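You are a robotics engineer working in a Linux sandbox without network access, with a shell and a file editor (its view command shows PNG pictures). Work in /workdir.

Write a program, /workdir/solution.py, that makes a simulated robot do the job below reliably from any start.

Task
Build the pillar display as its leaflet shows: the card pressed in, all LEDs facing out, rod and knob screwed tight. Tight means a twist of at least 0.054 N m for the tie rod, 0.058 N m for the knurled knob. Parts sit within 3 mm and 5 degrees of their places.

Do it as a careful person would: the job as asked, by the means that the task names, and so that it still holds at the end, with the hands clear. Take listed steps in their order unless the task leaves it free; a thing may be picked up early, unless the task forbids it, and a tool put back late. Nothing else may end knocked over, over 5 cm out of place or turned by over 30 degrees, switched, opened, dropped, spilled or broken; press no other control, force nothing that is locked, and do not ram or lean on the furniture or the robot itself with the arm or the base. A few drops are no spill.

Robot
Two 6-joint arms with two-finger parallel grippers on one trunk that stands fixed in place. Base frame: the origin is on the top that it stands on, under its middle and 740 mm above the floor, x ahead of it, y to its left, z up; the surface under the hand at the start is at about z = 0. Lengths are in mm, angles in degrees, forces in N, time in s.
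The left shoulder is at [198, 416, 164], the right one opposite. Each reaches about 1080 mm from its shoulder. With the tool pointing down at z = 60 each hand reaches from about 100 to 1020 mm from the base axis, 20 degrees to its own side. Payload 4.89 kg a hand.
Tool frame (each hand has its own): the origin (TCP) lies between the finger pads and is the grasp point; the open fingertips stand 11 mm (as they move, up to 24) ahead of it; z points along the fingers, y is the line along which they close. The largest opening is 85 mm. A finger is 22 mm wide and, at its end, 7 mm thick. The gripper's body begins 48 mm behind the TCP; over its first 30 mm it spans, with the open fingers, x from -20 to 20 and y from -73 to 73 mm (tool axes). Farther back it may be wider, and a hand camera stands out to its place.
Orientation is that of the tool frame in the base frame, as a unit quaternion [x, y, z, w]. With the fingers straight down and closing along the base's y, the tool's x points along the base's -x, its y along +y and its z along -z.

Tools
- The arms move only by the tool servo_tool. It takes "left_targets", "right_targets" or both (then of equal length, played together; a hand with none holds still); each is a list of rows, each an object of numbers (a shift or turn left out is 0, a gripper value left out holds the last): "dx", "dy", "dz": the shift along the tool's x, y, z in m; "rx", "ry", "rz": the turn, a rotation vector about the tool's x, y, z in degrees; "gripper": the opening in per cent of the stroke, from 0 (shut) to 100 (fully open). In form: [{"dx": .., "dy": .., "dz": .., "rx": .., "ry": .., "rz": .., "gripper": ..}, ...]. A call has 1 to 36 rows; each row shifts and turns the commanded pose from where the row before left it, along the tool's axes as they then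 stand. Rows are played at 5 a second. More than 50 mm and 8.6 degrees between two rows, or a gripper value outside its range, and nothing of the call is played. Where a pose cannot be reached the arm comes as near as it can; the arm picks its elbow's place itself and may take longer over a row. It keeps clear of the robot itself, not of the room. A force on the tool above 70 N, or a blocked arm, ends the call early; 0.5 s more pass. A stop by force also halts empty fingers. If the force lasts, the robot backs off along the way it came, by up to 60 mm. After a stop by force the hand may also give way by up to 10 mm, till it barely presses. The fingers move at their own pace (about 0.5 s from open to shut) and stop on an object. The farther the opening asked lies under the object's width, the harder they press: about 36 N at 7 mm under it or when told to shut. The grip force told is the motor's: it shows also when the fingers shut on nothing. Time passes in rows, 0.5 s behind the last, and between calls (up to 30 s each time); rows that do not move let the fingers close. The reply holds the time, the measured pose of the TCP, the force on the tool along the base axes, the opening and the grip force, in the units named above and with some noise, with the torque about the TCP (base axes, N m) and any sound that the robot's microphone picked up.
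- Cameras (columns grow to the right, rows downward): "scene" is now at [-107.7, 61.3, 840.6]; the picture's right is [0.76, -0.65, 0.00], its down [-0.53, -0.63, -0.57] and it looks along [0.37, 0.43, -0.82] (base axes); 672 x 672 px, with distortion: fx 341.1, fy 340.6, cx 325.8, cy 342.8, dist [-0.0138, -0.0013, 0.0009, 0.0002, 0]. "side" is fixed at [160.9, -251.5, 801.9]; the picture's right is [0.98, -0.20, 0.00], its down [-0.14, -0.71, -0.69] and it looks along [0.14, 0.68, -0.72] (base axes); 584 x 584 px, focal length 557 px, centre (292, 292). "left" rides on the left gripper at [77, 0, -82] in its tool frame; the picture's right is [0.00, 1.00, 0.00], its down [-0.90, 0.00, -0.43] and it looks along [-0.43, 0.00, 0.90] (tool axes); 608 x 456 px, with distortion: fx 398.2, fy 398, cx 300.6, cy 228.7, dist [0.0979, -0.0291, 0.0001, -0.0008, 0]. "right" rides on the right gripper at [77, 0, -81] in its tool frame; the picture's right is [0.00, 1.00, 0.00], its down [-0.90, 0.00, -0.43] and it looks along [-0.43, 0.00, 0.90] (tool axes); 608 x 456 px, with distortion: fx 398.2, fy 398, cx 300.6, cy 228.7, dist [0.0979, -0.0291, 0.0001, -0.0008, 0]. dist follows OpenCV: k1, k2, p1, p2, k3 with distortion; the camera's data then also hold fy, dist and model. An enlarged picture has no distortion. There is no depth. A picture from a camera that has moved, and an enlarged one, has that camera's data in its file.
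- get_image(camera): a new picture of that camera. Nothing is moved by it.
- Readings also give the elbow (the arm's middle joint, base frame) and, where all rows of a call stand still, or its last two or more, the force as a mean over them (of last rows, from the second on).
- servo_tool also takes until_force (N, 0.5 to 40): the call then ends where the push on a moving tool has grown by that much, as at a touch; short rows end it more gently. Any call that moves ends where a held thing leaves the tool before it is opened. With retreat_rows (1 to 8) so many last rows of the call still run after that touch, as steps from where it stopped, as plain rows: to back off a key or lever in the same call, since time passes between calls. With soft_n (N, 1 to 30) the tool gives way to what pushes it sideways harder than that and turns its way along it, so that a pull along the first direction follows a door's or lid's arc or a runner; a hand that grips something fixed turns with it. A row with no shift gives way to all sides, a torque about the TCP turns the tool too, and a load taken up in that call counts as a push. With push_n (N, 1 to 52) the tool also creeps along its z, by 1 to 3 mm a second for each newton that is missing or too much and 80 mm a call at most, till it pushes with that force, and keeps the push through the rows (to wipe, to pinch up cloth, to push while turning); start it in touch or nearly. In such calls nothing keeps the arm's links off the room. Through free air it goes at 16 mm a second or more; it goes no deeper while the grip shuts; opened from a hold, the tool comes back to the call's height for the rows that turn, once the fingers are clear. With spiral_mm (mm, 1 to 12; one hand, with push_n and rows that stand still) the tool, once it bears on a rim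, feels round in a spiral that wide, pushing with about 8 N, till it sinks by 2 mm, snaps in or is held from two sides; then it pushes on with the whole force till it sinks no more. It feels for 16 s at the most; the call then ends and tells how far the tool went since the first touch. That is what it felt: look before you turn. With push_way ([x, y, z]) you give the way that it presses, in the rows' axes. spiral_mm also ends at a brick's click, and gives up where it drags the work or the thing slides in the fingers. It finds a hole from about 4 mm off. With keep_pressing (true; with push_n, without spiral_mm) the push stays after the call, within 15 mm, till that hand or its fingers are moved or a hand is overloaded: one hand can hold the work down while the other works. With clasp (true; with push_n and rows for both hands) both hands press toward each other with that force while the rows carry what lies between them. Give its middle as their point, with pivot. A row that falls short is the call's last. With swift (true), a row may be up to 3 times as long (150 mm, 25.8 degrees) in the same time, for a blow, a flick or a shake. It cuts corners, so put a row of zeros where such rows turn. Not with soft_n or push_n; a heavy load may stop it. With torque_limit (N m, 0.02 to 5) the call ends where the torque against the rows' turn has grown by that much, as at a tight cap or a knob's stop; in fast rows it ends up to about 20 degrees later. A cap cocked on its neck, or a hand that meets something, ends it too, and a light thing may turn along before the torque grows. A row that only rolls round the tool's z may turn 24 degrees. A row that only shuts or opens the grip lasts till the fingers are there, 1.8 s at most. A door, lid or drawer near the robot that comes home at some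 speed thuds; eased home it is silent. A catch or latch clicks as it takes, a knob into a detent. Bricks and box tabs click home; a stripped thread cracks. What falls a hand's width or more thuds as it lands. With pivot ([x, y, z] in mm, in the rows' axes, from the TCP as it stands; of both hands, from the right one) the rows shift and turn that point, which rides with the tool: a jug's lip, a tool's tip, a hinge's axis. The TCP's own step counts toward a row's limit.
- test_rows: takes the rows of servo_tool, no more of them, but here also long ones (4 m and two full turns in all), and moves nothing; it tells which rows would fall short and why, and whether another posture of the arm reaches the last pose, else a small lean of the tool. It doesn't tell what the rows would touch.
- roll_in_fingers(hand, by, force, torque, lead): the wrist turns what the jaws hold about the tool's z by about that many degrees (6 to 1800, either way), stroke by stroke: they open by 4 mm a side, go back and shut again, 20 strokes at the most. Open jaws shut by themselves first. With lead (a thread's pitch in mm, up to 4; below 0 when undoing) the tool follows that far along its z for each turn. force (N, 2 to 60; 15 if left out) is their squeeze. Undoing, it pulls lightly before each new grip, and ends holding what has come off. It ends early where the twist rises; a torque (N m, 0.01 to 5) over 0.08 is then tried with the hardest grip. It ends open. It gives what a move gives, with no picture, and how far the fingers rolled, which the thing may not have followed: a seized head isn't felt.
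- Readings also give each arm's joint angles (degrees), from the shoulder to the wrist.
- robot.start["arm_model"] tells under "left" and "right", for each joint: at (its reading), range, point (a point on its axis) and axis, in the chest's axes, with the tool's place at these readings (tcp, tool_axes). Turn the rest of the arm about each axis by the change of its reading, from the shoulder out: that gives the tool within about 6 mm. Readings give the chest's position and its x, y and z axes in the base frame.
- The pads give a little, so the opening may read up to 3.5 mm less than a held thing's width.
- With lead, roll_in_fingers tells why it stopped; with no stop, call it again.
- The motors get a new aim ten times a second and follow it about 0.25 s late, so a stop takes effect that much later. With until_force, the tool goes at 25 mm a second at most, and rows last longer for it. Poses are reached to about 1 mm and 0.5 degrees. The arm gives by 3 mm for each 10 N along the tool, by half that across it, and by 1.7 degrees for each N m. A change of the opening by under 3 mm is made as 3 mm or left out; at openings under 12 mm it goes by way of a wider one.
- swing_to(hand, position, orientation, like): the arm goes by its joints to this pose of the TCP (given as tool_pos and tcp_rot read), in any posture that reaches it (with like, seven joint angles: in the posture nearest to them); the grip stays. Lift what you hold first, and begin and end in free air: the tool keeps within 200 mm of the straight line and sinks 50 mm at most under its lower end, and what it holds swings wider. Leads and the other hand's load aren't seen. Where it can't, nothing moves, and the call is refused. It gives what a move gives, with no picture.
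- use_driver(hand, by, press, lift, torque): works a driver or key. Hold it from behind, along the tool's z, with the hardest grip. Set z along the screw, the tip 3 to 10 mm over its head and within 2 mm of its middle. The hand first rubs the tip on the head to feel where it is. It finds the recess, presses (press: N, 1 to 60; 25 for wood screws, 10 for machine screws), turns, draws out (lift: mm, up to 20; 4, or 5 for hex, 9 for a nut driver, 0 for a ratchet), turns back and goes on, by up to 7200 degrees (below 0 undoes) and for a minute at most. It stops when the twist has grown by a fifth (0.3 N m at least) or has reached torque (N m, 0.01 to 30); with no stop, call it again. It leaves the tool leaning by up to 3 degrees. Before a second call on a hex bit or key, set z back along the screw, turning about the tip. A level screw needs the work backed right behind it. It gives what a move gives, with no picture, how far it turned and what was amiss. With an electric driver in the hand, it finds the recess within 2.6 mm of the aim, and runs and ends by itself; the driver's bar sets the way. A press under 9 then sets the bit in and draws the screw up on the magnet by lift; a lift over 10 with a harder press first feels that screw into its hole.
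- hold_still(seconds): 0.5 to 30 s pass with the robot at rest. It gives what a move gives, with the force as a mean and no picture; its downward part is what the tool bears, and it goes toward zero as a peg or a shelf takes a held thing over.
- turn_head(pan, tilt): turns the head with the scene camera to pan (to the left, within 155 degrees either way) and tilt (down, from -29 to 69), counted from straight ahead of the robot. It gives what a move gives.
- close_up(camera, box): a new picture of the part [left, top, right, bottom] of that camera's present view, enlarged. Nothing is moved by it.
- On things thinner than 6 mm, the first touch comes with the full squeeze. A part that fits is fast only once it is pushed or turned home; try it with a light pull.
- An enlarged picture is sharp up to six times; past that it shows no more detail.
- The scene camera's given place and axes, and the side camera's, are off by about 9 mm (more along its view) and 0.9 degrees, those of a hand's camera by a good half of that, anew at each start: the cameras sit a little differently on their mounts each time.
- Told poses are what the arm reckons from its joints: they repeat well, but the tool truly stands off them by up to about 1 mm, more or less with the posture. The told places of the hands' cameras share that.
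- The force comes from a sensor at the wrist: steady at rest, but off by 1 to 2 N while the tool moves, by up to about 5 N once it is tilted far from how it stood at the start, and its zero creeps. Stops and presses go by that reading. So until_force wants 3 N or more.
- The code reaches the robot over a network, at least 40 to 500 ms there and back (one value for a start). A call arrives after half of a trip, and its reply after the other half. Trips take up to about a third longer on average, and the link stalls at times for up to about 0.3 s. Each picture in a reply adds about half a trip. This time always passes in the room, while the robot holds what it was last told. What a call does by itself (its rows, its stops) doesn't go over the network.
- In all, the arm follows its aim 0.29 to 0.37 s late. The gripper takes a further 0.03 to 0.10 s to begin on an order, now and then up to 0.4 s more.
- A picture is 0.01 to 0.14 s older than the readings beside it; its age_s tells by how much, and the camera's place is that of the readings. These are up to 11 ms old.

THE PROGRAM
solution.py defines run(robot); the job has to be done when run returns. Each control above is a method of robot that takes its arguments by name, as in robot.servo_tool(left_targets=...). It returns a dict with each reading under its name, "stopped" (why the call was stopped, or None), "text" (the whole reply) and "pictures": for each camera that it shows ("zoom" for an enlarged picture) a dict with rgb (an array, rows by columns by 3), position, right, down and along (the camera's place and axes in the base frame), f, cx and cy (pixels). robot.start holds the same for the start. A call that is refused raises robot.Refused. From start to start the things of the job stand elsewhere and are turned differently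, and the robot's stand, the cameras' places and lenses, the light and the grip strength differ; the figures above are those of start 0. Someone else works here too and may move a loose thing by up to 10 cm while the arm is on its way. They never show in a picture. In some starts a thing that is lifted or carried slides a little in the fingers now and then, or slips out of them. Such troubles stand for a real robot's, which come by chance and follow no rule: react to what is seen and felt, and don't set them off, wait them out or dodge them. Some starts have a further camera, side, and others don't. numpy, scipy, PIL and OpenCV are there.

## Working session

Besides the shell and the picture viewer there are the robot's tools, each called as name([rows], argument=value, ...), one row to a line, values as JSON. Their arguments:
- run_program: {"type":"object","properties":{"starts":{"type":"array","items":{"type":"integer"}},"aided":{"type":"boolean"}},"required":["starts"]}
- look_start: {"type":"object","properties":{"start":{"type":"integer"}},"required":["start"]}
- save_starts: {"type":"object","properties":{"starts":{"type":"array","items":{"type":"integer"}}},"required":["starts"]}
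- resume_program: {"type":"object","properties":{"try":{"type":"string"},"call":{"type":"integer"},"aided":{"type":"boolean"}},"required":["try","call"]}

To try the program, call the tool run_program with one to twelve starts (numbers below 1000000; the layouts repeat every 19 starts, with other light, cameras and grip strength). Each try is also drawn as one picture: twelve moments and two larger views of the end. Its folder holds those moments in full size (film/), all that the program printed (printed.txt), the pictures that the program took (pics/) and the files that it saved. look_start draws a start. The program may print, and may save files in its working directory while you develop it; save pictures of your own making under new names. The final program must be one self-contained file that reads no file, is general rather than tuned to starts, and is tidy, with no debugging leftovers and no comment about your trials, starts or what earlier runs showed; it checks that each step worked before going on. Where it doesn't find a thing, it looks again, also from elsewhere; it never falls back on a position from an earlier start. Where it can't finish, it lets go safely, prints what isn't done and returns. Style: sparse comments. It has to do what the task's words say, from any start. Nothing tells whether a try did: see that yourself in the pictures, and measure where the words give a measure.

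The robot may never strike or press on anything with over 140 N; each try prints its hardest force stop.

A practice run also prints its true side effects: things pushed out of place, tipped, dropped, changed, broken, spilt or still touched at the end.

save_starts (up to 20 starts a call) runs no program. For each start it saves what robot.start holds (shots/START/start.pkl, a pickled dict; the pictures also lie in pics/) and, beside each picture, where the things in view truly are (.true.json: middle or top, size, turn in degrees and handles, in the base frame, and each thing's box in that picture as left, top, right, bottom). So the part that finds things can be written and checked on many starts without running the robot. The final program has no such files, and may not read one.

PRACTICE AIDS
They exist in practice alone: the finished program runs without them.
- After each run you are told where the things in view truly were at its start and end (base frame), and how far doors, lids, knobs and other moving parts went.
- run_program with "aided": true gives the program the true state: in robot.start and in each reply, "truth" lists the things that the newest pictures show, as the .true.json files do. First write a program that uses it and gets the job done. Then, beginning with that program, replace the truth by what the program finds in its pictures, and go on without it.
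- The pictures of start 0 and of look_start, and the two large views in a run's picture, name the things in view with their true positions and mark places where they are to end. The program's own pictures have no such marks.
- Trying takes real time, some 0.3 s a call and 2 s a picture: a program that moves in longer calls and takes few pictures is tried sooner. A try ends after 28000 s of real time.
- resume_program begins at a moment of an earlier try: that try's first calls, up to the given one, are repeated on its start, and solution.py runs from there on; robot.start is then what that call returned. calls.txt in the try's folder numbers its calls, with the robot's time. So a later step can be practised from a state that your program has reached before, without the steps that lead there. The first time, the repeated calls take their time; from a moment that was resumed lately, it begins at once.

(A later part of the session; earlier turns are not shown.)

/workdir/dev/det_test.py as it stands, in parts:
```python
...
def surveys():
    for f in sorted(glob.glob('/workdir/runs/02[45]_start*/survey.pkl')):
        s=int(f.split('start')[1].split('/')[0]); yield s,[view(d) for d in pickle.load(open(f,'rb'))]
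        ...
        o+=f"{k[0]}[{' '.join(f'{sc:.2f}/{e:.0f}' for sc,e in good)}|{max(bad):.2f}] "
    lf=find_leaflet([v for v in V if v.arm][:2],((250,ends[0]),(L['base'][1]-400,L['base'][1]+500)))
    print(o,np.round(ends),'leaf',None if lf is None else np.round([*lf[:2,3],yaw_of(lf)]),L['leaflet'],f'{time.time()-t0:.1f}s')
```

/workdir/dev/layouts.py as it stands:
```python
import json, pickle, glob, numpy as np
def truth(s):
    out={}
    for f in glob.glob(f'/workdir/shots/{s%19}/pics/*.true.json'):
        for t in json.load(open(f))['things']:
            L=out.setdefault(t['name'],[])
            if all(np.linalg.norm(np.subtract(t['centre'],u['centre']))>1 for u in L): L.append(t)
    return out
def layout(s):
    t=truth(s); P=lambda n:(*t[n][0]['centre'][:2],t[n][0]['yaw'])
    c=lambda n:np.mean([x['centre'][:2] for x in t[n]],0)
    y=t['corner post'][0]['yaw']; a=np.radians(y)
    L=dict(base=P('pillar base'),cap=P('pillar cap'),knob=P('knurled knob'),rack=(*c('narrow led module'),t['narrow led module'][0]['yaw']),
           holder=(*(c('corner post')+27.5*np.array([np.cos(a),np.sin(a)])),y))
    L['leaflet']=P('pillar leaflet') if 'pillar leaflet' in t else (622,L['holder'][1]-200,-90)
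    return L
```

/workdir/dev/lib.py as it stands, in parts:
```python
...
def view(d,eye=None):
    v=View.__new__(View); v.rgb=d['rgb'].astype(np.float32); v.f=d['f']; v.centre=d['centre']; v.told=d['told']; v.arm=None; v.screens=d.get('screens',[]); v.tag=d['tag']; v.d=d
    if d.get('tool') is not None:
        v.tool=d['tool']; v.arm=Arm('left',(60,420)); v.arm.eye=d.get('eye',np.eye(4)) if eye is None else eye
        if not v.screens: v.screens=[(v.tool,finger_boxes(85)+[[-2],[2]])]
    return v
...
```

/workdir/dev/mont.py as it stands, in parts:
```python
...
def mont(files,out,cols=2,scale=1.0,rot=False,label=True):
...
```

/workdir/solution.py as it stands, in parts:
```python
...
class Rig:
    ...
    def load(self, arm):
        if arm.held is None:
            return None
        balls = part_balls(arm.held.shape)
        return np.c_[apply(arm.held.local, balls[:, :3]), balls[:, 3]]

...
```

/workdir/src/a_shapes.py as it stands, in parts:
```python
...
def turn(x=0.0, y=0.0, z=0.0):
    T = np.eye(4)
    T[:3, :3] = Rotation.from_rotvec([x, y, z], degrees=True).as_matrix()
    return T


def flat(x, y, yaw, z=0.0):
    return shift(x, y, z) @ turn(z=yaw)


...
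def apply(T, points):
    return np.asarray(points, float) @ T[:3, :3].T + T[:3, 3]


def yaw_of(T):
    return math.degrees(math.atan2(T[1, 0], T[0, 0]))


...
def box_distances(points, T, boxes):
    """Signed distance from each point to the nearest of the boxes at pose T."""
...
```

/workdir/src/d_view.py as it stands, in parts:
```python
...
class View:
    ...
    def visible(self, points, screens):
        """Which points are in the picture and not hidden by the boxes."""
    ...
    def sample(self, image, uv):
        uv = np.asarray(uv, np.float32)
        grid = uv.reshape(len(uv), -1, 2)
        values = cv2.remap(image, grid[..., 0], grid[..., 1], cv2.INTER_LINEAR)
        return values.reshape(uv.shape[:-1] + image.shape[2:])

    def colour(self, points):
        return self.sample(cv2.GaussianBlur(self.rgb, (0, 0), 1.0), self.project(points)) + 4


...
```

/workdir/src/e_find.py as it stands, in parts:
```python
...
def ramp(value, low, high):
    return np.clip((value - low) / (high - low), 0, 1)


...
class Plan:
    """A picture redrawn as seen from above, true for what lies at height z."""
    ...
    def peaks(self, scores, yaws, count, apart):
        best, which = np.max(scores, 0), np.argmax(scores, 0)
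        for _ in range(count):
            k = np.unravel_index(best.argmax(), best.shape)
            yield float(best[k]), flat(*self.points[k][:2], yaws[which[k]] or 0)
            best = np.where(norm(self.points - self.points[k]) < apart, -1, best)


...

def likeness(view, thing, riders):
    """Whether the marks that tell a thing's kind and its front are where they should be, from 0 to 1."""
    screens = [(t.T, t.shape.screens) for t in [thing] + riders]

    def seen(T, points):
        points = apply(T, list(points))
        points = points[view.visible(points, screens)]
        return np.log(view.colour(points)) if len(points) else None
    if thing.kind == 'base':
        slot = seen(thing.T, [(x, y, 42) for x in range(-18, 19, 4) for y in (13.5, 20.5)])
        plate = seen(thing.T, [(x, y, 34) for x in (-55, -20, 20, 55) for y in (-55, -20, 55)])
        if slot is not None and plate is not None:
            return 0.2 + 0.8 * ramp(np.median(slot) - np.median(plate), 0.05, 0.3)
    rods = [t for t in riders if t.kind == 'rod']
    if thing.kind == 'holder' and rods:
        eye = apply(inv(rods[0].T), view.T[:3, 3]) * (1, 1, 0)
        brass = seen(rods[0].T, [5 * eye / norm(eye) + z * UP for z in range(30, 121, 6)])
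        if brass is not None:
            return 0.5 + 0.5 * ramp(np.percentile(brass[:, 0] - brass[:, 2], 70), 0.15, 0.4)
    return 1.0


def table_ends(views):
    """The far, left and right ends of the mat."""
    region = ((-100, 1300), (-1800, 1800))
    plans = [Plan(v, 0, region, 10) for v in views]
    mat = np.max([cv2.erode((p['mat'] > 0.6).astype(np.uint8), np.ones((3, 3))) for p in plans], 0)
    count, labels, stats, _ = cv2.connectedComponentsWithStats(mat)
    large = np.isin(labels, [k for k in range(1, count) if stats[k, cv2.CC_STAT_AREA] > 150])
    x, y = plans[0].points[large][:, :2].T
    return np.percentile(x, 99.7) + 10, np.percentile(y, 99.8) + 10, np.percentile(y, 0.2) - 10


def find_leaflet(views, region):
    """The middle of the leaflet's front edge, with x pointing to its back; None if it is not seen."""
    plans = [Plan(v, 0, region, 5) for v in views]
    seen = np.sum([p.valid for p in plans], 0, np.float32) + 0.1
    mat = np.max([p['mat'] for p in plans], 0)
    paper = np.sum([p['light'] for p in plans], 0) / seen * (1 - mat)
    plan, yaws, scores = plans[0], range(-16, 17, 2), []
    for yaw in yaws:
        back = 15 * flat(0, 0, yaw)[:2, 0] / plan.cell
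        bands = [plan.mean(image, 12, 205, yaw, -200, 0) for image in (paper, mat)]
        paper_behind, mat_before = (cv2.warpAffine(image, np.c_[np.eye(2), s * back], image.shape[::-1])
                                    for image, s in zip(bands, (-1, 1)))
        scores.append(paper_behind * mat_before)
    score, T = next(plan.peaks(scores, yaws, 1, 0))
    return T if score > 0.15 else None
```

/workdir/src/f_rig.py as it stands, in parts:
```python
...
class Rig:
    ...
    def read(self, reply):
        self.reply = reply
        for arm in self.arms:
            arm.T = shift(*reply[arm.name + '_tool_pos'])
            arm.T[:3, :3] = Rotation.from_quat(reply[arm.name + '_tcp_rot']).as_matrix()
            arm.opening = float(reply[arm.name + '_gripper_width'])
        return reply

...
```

View /tmp/a.png

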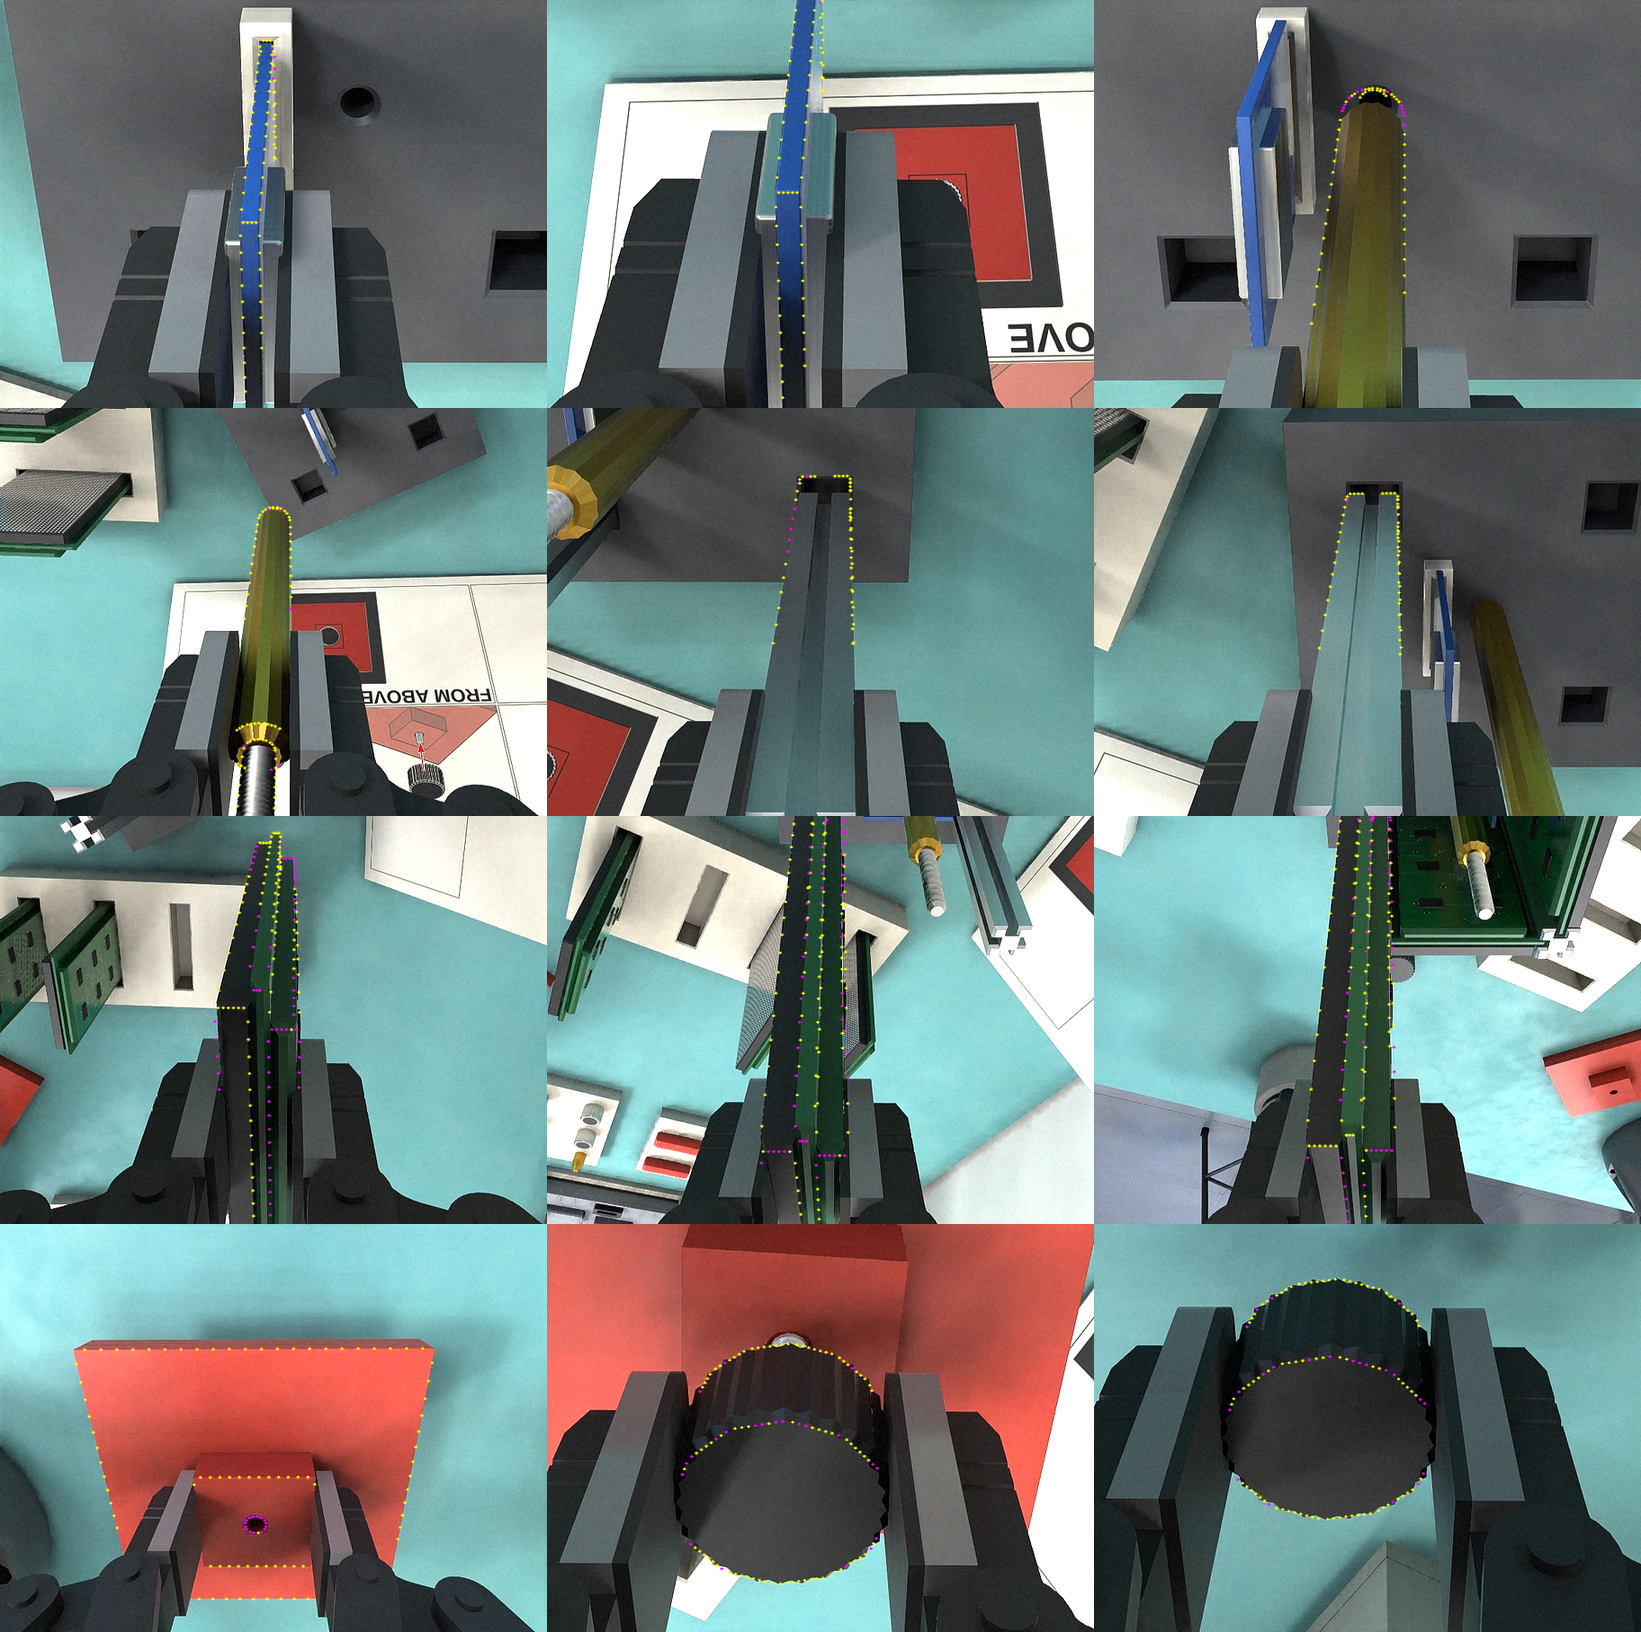

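```bash
cd /workdir && for r in 007 010 011; do sed -n '/^def run/,$p' runs/${r}_start4/solution.py | cut -c1-200; cut -c1-170 runs/${r}_start4/printed.txt | tail -n 14; done; python3 -c "
import pickle; s=pickle.load(open('shots/0/start.pkl','rb')); print(s['arm_model']['left']['range'], list(s))"
```

```text
def run(robot):
    d=Dev(robot); h='left'
    d.do(h,[dict(dz=-0.008),{}]); d.show(h); d.grip(h,20); d.go(h,d.pose(h)[0]+[0,0,120])
    d.go(h,[370,20,260],down(-90))
    for w in (85,45,20,12):
        d.grip(h,w); d.spy('right',f'hand_y{w}',[370,20,320],300)
    d.go(h,[370,20,260],down(0)); d.spy('right',f'hand_x12',[370,20,320],300)
    p0=d.pose(h)[0]; c=np.zeros(3); out=[]
    for v in [(.3,0,0)]*6+[(-.3,0,0)]*6+[(0,.3,0)]*6+[(0,-.3,0)]*6+[(0,0,.3)]*5+[(0,0,-.3)]*5:
        d.do(h,[dict(dx=-v[0]/1000,dy=v[1]/1000,dz=-v[2]/1000),{}]); c+=v; out.append(f'{c} {d.pose(h)[0]-p0}')
    for i in range(0,len(out),2): print(out[i],'|',out[i+1])
    yaw=HOLD[2]+90
    d.grip(h,28)
    d.go(h,at(HOLD,53,-37,240),down(yaw+180)) if 0 else None
    d.go(h,at(HOLD,53,-37,240),down(yaw)); d.snap(h,'rod_a',(290,260),300)
    d.go(h,at(HOLD,53,-37,240),down(yaw+90)); d.snap(h,'rod_b',(290,260),300)
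  File "solution.py", line 50, in run
    d.grip(h,w); d.spy('right',f'hand_y{w}',[370,20,320],300)
                 ~~~~~^^^^^^^^^^^^^^^^^^^^^^^^^^^^^^^^^^^^^^^
  File "solution.py", line 43, in spy
    s.snap(h,name,u,w/z*398)
    ~~~~~~^^^^^^^^^^^^^^^^^^
  File "solution.py", line 38, in snap
    r=s.r.close_up(camera=h,box=[c[0]-w/2,c[1]-w*3/8,c[0]+w/2,c[1]+w*3/8]); p=r['pictures']['zoom']
           ~~~~~~~~~~~~^^
Refused: 511.20060008557505 is not a number from 0 to 456
def run(robot):
    d=Dev(robot); h='left'
    d.go('right',*SPY)
    top=np.array([51.5,-40.8,161]); foot=np.array([55.3,-31.5,4])
    ax=at((0,0,HOLD[2]),*(top-foot)); ax/=np.linalg.norm(ax)
    T=Rot.align_vectors([ax],[[0,0,1]])[0]
    yaw=HOLD[2]+180
    g=at(HOLD,*foot)+ax*122
    d.go(h,g+ax*90,T*down(yaw),fine=True); d.go(h,g,step=15); d.show(h); d.snap(h,'rod_pre',(290,300),300)
    d.grip(h,0); d.snap(h,'rod_grip',(290,300),300)
    d.go(h,g+ax*40,step=10); d.show(h,'lifted')
    d.go(h,g+[0,0,150],down(yaw)); d.go(h,[370,20,280],down(0)); d.show(h)
    d.snap(h,'rod_hand',(290,260),400); d.spy('right','rod_spy0',[370,20,220],200);  d.spy('right','rod_spy1',[370,20,165],60)
    d.go(h,at(BASE,0,0,200),down(BASE[2]+180)); d.go(h,at(BASE,0,0,162),down(BASE[2]+180),fine=True); d.snap(h,'rod_over',(290,220),200)
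    for i in range(8):
        d.do(h,[dict(dz=0.0015),{},{}]); d.show(h,f'in {i}')
        if d.last['left_wrist_force'][2]>5: break
    d.snap(h,'rod_in',(290,220),200)
  err [ 0.24  0.75 -0.67] [-0.28 -0.11  0.07]
 t 133.2 [213.55 221.08 125.5 ] F [-0.3, -0.7, 0.6] M [0.09, -0.05, 0.02] w 28.3 0.0 
grip 0 t 134.9 [213.75 221.08 125.6 ] F [1.4, -0.6, 1.1] M [0.02, -0.13, 0.01] w 12.0 28.4 {'left_mean force': [1.02, -0.73, 0.7], 'right_mean force': [1.69, 1.56, 1.7]}
lifted t 137.4 [211.95 221.98 165.9 ] F [0.2, -0.2, -1.2] M [0.02, 0.04, -0.02] w 12.0 29.2 
 t 142.5 [370.15  19.08 280.7 ] F [-0.3, -0.7, -0.8] M [0.07, -0.03, 0.0] w 12.0 28.4 
  err [ 0.03 -0.25  0.4 ] [-0.03  0.11 -0.2 ]
in 0 t 150.2 [348.65  53.28 161.1 ] F [0.2, -0.7, -0.7] M [0.07, 0.03, 0.0] w 12.0 28.8 {'left_mean force': [0.24, -0.74, -0.79], 'right_mean force': [1.74, 1.55, 1.65]}
in 1 t 151.7 [348.65  53.28 159.7 ] F [0.2, -0.5, -0.8] M [0.06, 0.03, 0.01] w 12.0 29.1 {'left_mean force': [0.05, -0.72, -0.62], 'right_mean force': [1.75, 1.54, 1.59]}
in 2 t 153.2 [348.55  53.08 158.5 ] F [-0.3, -0.5, -0.6] M [0.05, -0.01, -0.01] w 12.0 28.4 {'left_mean force': [-0.1, -0.47, -0.81], 'right_mean force': [1.74, 1.6, 1.62
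in 3 t 154.6 [348.75  53.28 156.5 ] F [0.3, -0.9, -1.0] M [0.1, 0.06, 0.0] w 12.0 28.6 {'left_mean force': [0.14, -0.49, -0.97], 'right_mean force': [1.76, 1.67, 1.6]}
in 4 t 156.0 [348.65  53.48 155.3 ] F [0.3, -0.7, -0.9] M [0.08, 0.07, 0.01] w 12.0 28.8 {'left_mean force': [0.11, -0.48, -1.12], 'right_mean force': [1.73, 1.67, 1.64]}
in 5 t 157.4 [349.25  53.38 154.6 ] F [2.4, 0.2, 0.7] M [0.09, 0.01, 0.02] w 12.0 29.2 {'left_mean force': [1.83, 0.32, 0.66], 'right_mean force': [1.73, 1.71, 1.63]}
in 6 t 158.9 [349.25  53.38 154.6 ] F [0.3, 0.5, 5.3] M [0.1, 0.0, 0.03] w 12.0 28.8 {'left_mean force': [0.52, 0.45, 5.53], 'right_mean force': [1.73, 1.7, 1.6]}
def run(robot):
    d=Dev(robot); h='left'
    d.show(h)
    for i in range(6):
        d.last=robot.roll_in_fingers(hand=h,by=900,lead=1.0,torque=0.075); d.show(h,f'roll{i}')
        print([l for l in d.last['text'].split('\n') if not l.startswith(('left_','right_','chest','head','time'))], d.last['left_joint angles'], d.last['stopped'])
        if 'twist' in d.last['text'] and i>0: break
    d.spy('right','rod_spy2',at(BASE,0,0,100),240); d.snap(h,'rod_end',(290,260),400)
 t 159.1 [348.95  53.28 154.5 ] F [0.4, 0.3, 5.4] M [0.12, 0.02, 0.02] w 12.0 28.6 {'3.04 times; it has an f, cx and cy of its own': '', 'arm_model': {'left': {'at': [11.
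roll0 t 209.6 [348.85  53.08 152.3 ] F [0.6, -0.6, 0.3] M [0.06, 0.12, -0.02] w 19.2 0.0 {'left_mean force': [0.47, -0.37, -0.2], 'right_mean force': [1.57, 1.7, 1.52], '
['fingers rolled: 900.0', 'strokes: 6'] [35.1, 1.1, 0.0, 118.5, 119.1, 90.1, -119.2] None
roll1 t 267.0 [349.45  53.18 148.6 ] F [0.1, -0.1, -0.3] M [0.0, 0.02, -0.01] w 19.2 0.1 {'left_mean force': [-0.01, -0.27, -0.14], 'right_mean force': [1.47, 1.8, 1.55],
['fingers rolled: 900.0', 'strokes: 6'] [35.5, 1.4, 0.0, 119.0, 120.2, 90.9, -119.0] None
roll2 t 300.2 [348.95  52.68 147.5 ] F [-0.4, -0.6, 0.1] M [0.07, -0.05, 0.0] w 19.2 0.0 {'left_mean force': [-0.32, -0.54, 0.27], 'right_mean force': [1.41, 1.84, 1.6], 
['fingers rolled: 337.0', 'strokes: 4', 'stopped: the twist at the wrist rose to the torque asked for'] [35.4, 1.4, 0.0, 119.1, 120.4, 90.7, -57.3] the twist at the wrist
[[-170.0, 170.0], [-95.0, 112.0], [0.0, 0.0], [2.0, 164.0], [-66.0, 273.0], [-170.0, 170.0], [-175.0, 175.0]] ['stopped', 'text', 'time_s', 'left_tool_pos', 'left_tcp_rot', 'left_wrist_force', 'left_wrist_torque', 'left_gripper_width', 'left_grasp_force', 'left_joint angles', 'left_elbow', 'right_tool_pos', 'right_tcp_rot', 'right_wrist_force', 'right_wrist_torque', 'right_gripper_width', 'right_grasp_force', 'right_joint angles', 'right_elbow', 'chest position', 'chest axes', 'head pan, tilt', 'pictures', 'arm_model']
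```

```bash
cd /workdir && cat > /tmp/t.py <<'E'
import sys; sys.path.insert(0,'/workdir/dev')
from det_test import *
ims=[]
for s,V in surveys():
    if s not in (19,22,26,30) or (s==19 and ims): continue
    L=layout(s); reg=((100,900),(-900,1000)); row=[]
    for v in V[:4]:
        p=Plan(v,0,reg,5); im=np.clip(v.sample(v.rgb,p.uv)*1.2,0,255).astype(np.uint8)
        F=flat(*L['leaflet'][:2],L['leaflet'][2]+90); q=(apply(F,[(-97,-210,0),(-97,210,0)])[:,:2]-(100,-900))/5
        cv2.line(im,tuple(q[0].astype(int)),tuple(q[1].astype(int)),(255,0,255),1)
        row.append(im)
    ims.append(Image.fromarray(np.hstack(row)))
mont(ims,'/tmp/a.png',2,1.3)
E
python3 /tmp/t.py
```

```text
(no output)
```

View /tmp/a.png

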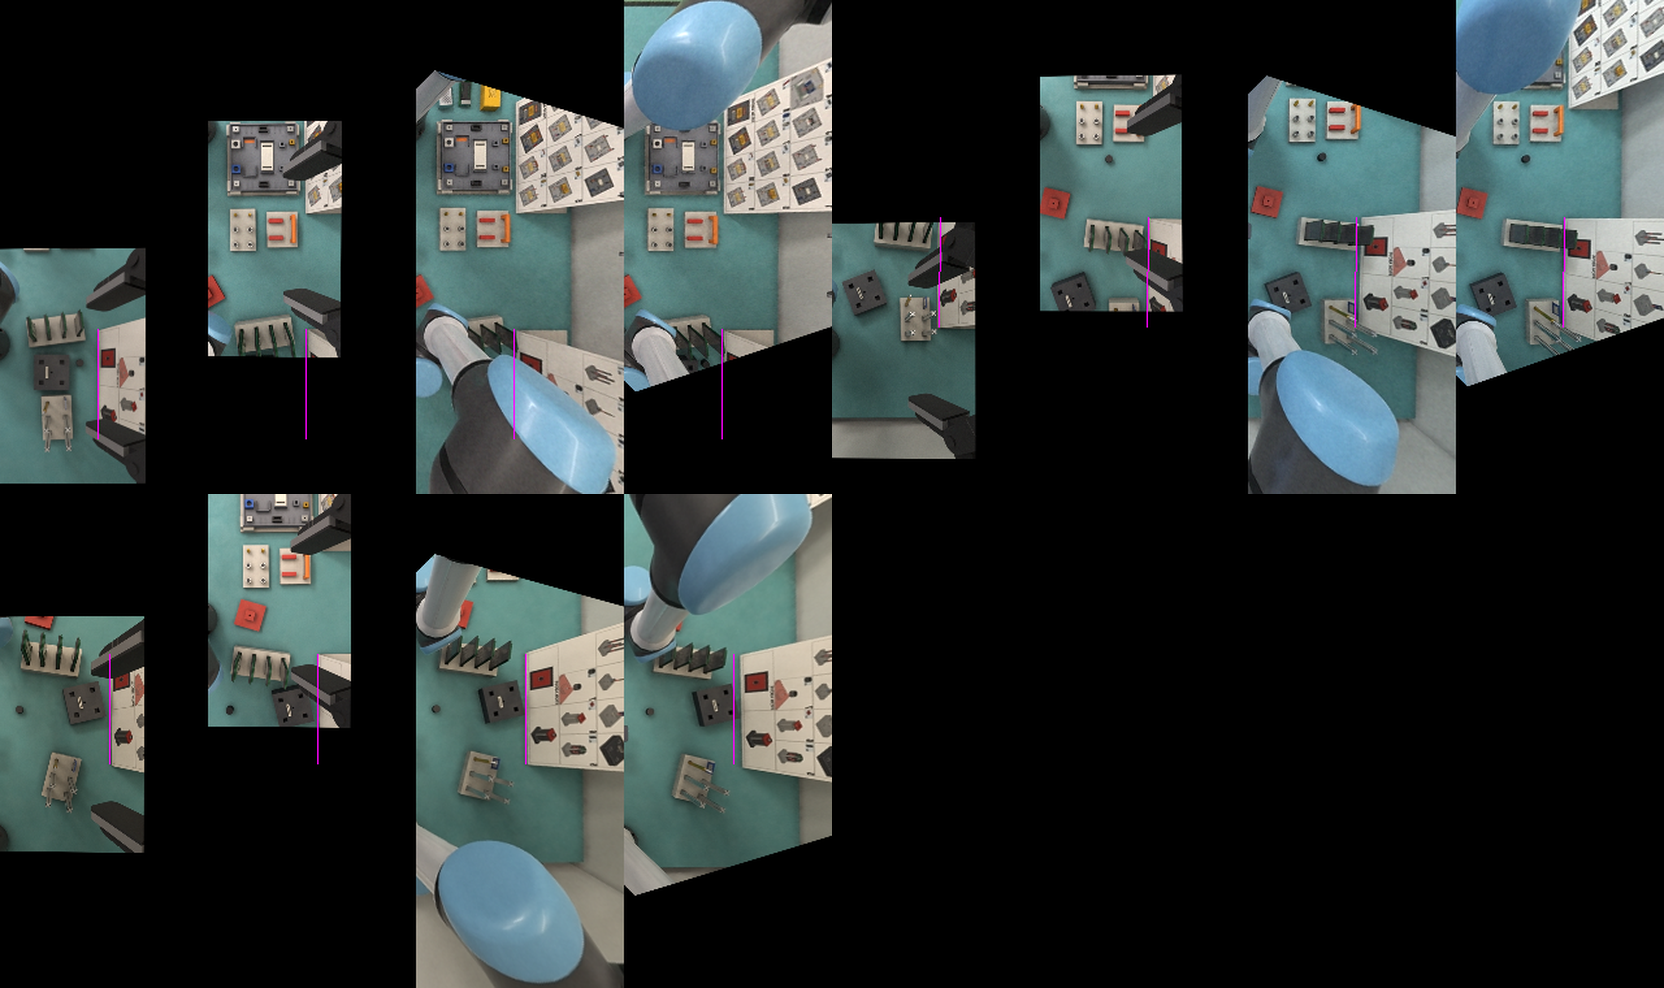

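```bash
cd /workdir && python3 - <<'E'
p='src/e_find.py'; s=open(p).read()
a=s.index("def likeness"); b=s.index("def table_ends")
s=s[:a]+'''def likeness(view, thing, riders):
    """Whether the marks that tell a thing's kind and its front are where they should be, from 0 to 1."""
    screens = [(t.T, t.shape.screens) for t in [thing] + riders]

    def seen(*groups):
        points = np.concatenate([apply(t.T, p) for t, p in groups] or [np.zeros((0, 3))])
        points = points[view.visible(points, screens)]
        return np.log(view.colour(points)) if len(points) > 2 else None
    if thing.kind == 'base':
        marks = seen((thing, [(x, y, 42) for x in range(-18, 19, 4) for y in (13.5, 20.5)]))
        ground = seen((thing, [(x, y, 34) for x in (-55, -20, 20, 55) for y in (-55, -20, 55)]))
    elif thing.kind == 'rack':
        marks = seen((thing, [(x, y, 28) for x in (-42, 42) for y in range(-95, 96, 10)]))
        ground = seen(*[(t, [(x, -4, 120) for x in range(-25, 26, 5)]) for t in riders])
    elif thing.kind == 'holder':
        marks = seen((thing, [(x, y, 28) for x in range(-70, 71, 20) for y in (-48, 0, 48)]))
        marks = None if marks is None else marks[:, 0] - marks[:, 2]
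        ground = seen(*[(t, [(x, 0, 59) for x in range(-16, 17, 4)]) for t in riders if t.kind == 'card'])
        ground = None if ground is None else np.percentile(ground[:, 0] - ground[:, 2], 25)
    else:
        return 1.0
    if marks is None or ground is None:
        return 0.8
    return 0.3 + 0.7 * ramp(np.median(marks) - np.median(ground), 0.05, 0.3)


'''+s[b:]
a=s.index("def find_leaflet")
s=s[:a]+'''def bare_mat(views, region, cell=5):
    """A plan of the table, with where any of the views shows the mat and where something light."""
    plans = [Plan(v, 0, region, cell) for v in views]
    doubts = [np.ones((1 + 2 * round(25 / cell) * (v.arm is None),) * 2) for v in views]
    mat = np.max([cv2.erode(p['mat'], doubt) for p, doubt in zip(plans, doubts)], 0)
    return plans[0], mat, np.max([p['light'] for p in plans], 0)


def find_leaflet(views, things, region):
    """The middle of the leaflet's front edge, with x pointing to its back; None if it is not seen."""
    plan, mat, light = bare_mat(views, region)
    for thing in things:
        mat[box_distances(plan.points, thing.T, thing.shape.boxes) < 8] = 1
    paper, yaws, scores = (0.4 + 0.6 * light) * (1 - mat), range(-16, 17, 2), []
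    for yaw in yaws:
        def mean(image, x, y, hx, hy):
            offset = apply(turn(z=-yaw) @ turn(z=2 * yaw), (x, y, 0))[:2] / plan.cell
            return cv2.warpAffine(plan.mean(image, hx, hy, yaw, -200, 0), np.c_[np.eye(2), -offset], image.shape[::-1])
        scores.append(mean(paper, 20, 0, 20, 210) + mean(paper, 80, 0, 40, 210) + mean(mat, -15, 0, 15, 210)
                      + 0.25 * (mean(mat, 15, 230, 15, 20) + mean(mat, 15, -230, 15, 20)))
    score, T = next(plan.peaks(scores, yaws, 1, 0))
    return T if score > 1.8 else None
'''
s=s.replace("apply(turn(z=-yaw) @ turn(z=2 * yaw), (x, y, 0))","apply(turn(z=yaw), (x, y, 0))")
open(p,'w').write(s)
p='dev/det_test.py'; s=open(p).read()
a=s.index("    lf=find_leaflet")
s=s[:a]+'''    for k,t in th.items(): t.local=flat(*L[k])
    lf=find_leaflet(V[:4],list(th.values()),((200,ends[0]),(L['base'][1]-550,L['base'][1]+550)))
    print(o,np.round(ends),'leaf',None if lf is None else np.round(np.array([*apply(lf,(97,0,0))[:2],yaw_of(lf)-90])-L['leaflet']),f'{time.time()-t0:.1f}s')
'''
open(p,'w').write(s)
E
python3 dev/det_test.py
```

```text
20 b[0.92/6|0.36] h[0.66/5|0.39] r[0.51/7 0.51/3|0.42] c[0.81/3|0.00] k[0.85/9 0.87/6|0.54]  [  710.   570. -1460.] leaf [-0. 33. -1.] 10.6s
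30 b[0.86/3|0.33] h[0.56/3|0.37] r[0.52/1 0.50/13|0.25] c[0.79/2|0.00] k[0.67/4|0.50]  [ 690. 1110. -874.] leaf [-19.   5.   8.] 12.4s
19 b[0.62/8|0.38] h[0.49/7|0.38] r[|0.30] c[0.88/1|0.22] k[0.90/3|0.51]  [ 750. 1070. -910.] leaf [-130.  241.    4.] 11.4s
21 b[0.79/7 0.51/7|0.37] h[0.63/7|0.40] r[0.37/11 0.51/6|0.32] c[0.86/5|0.24] k[0.86/8 0.86/11|0.54]  [  760.   540. -1520.] leaf [-5.  8.  0.] 10.8s
22 b[0.94/9 0.57/7|0.30] h[0.80/10|0.53] r[0.47/4|0.35] c[0.82/6|0.00] k[0.84/4|0.49]  [  750.   700. -1280.] leaf [-9.  2.  1.] 11.0s
23 b[0.77/3 0.77/1|0.28] h[0.66/3|0.48] r[0.59/1|0.31] c[0.82/0|0.00] k[0.88/7 0.85/2|0.48]  [  680.   650. -1280.] leaf [-3.  8.  0.] 10.6s
24 b[0.95/3|0.39] h[0.72/2|0.42] r[0.47/6 0.46/10|0.29] c[0.81/11|0.00] k[0.86/8 0.85/10|0.51]  [  750.   510. -1470.] leaf [2. 3. 0.] 10.2s
25 b[0.95/6|0.29] h[0.74/4|0.43] r[0.47/6 0.48/4|0.23] c[0.49/8 0.80/3|0.21] k[|0.49]  [ 730. 1060. -920.] leaf [4. 6. 0.] 11.8s
26 b[0.89/4 0.70/3|0.33] h[0.61/3|0.37] r[0.49/6|0.24] c[0.84/2|0.22] k[0.86/6 0.79/6|0.46]  [  760.   530. -1480.] leaf [-3. -2.  0.] 10.6s
27 b[0.95/5|0.38] h[0.69/7|0.45] r[0.47/6|0.26] c[0.73/6 0.73/12|0.00] k[0.85/7 0.78/13|0.49]  [ 710. 1110. -800.] leaf [-25. 116.   4.] 12.5s
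28 b[0.47/13 0.74/3|0.43] h[0.64/11|0.45] r[0.59/1|0.22] c[0.83/2|0.00] k[0.87/23 0.87/2|0.41]  [  760.   720. -1270.] leaf [-2. -8.  0.] 10.3s
```

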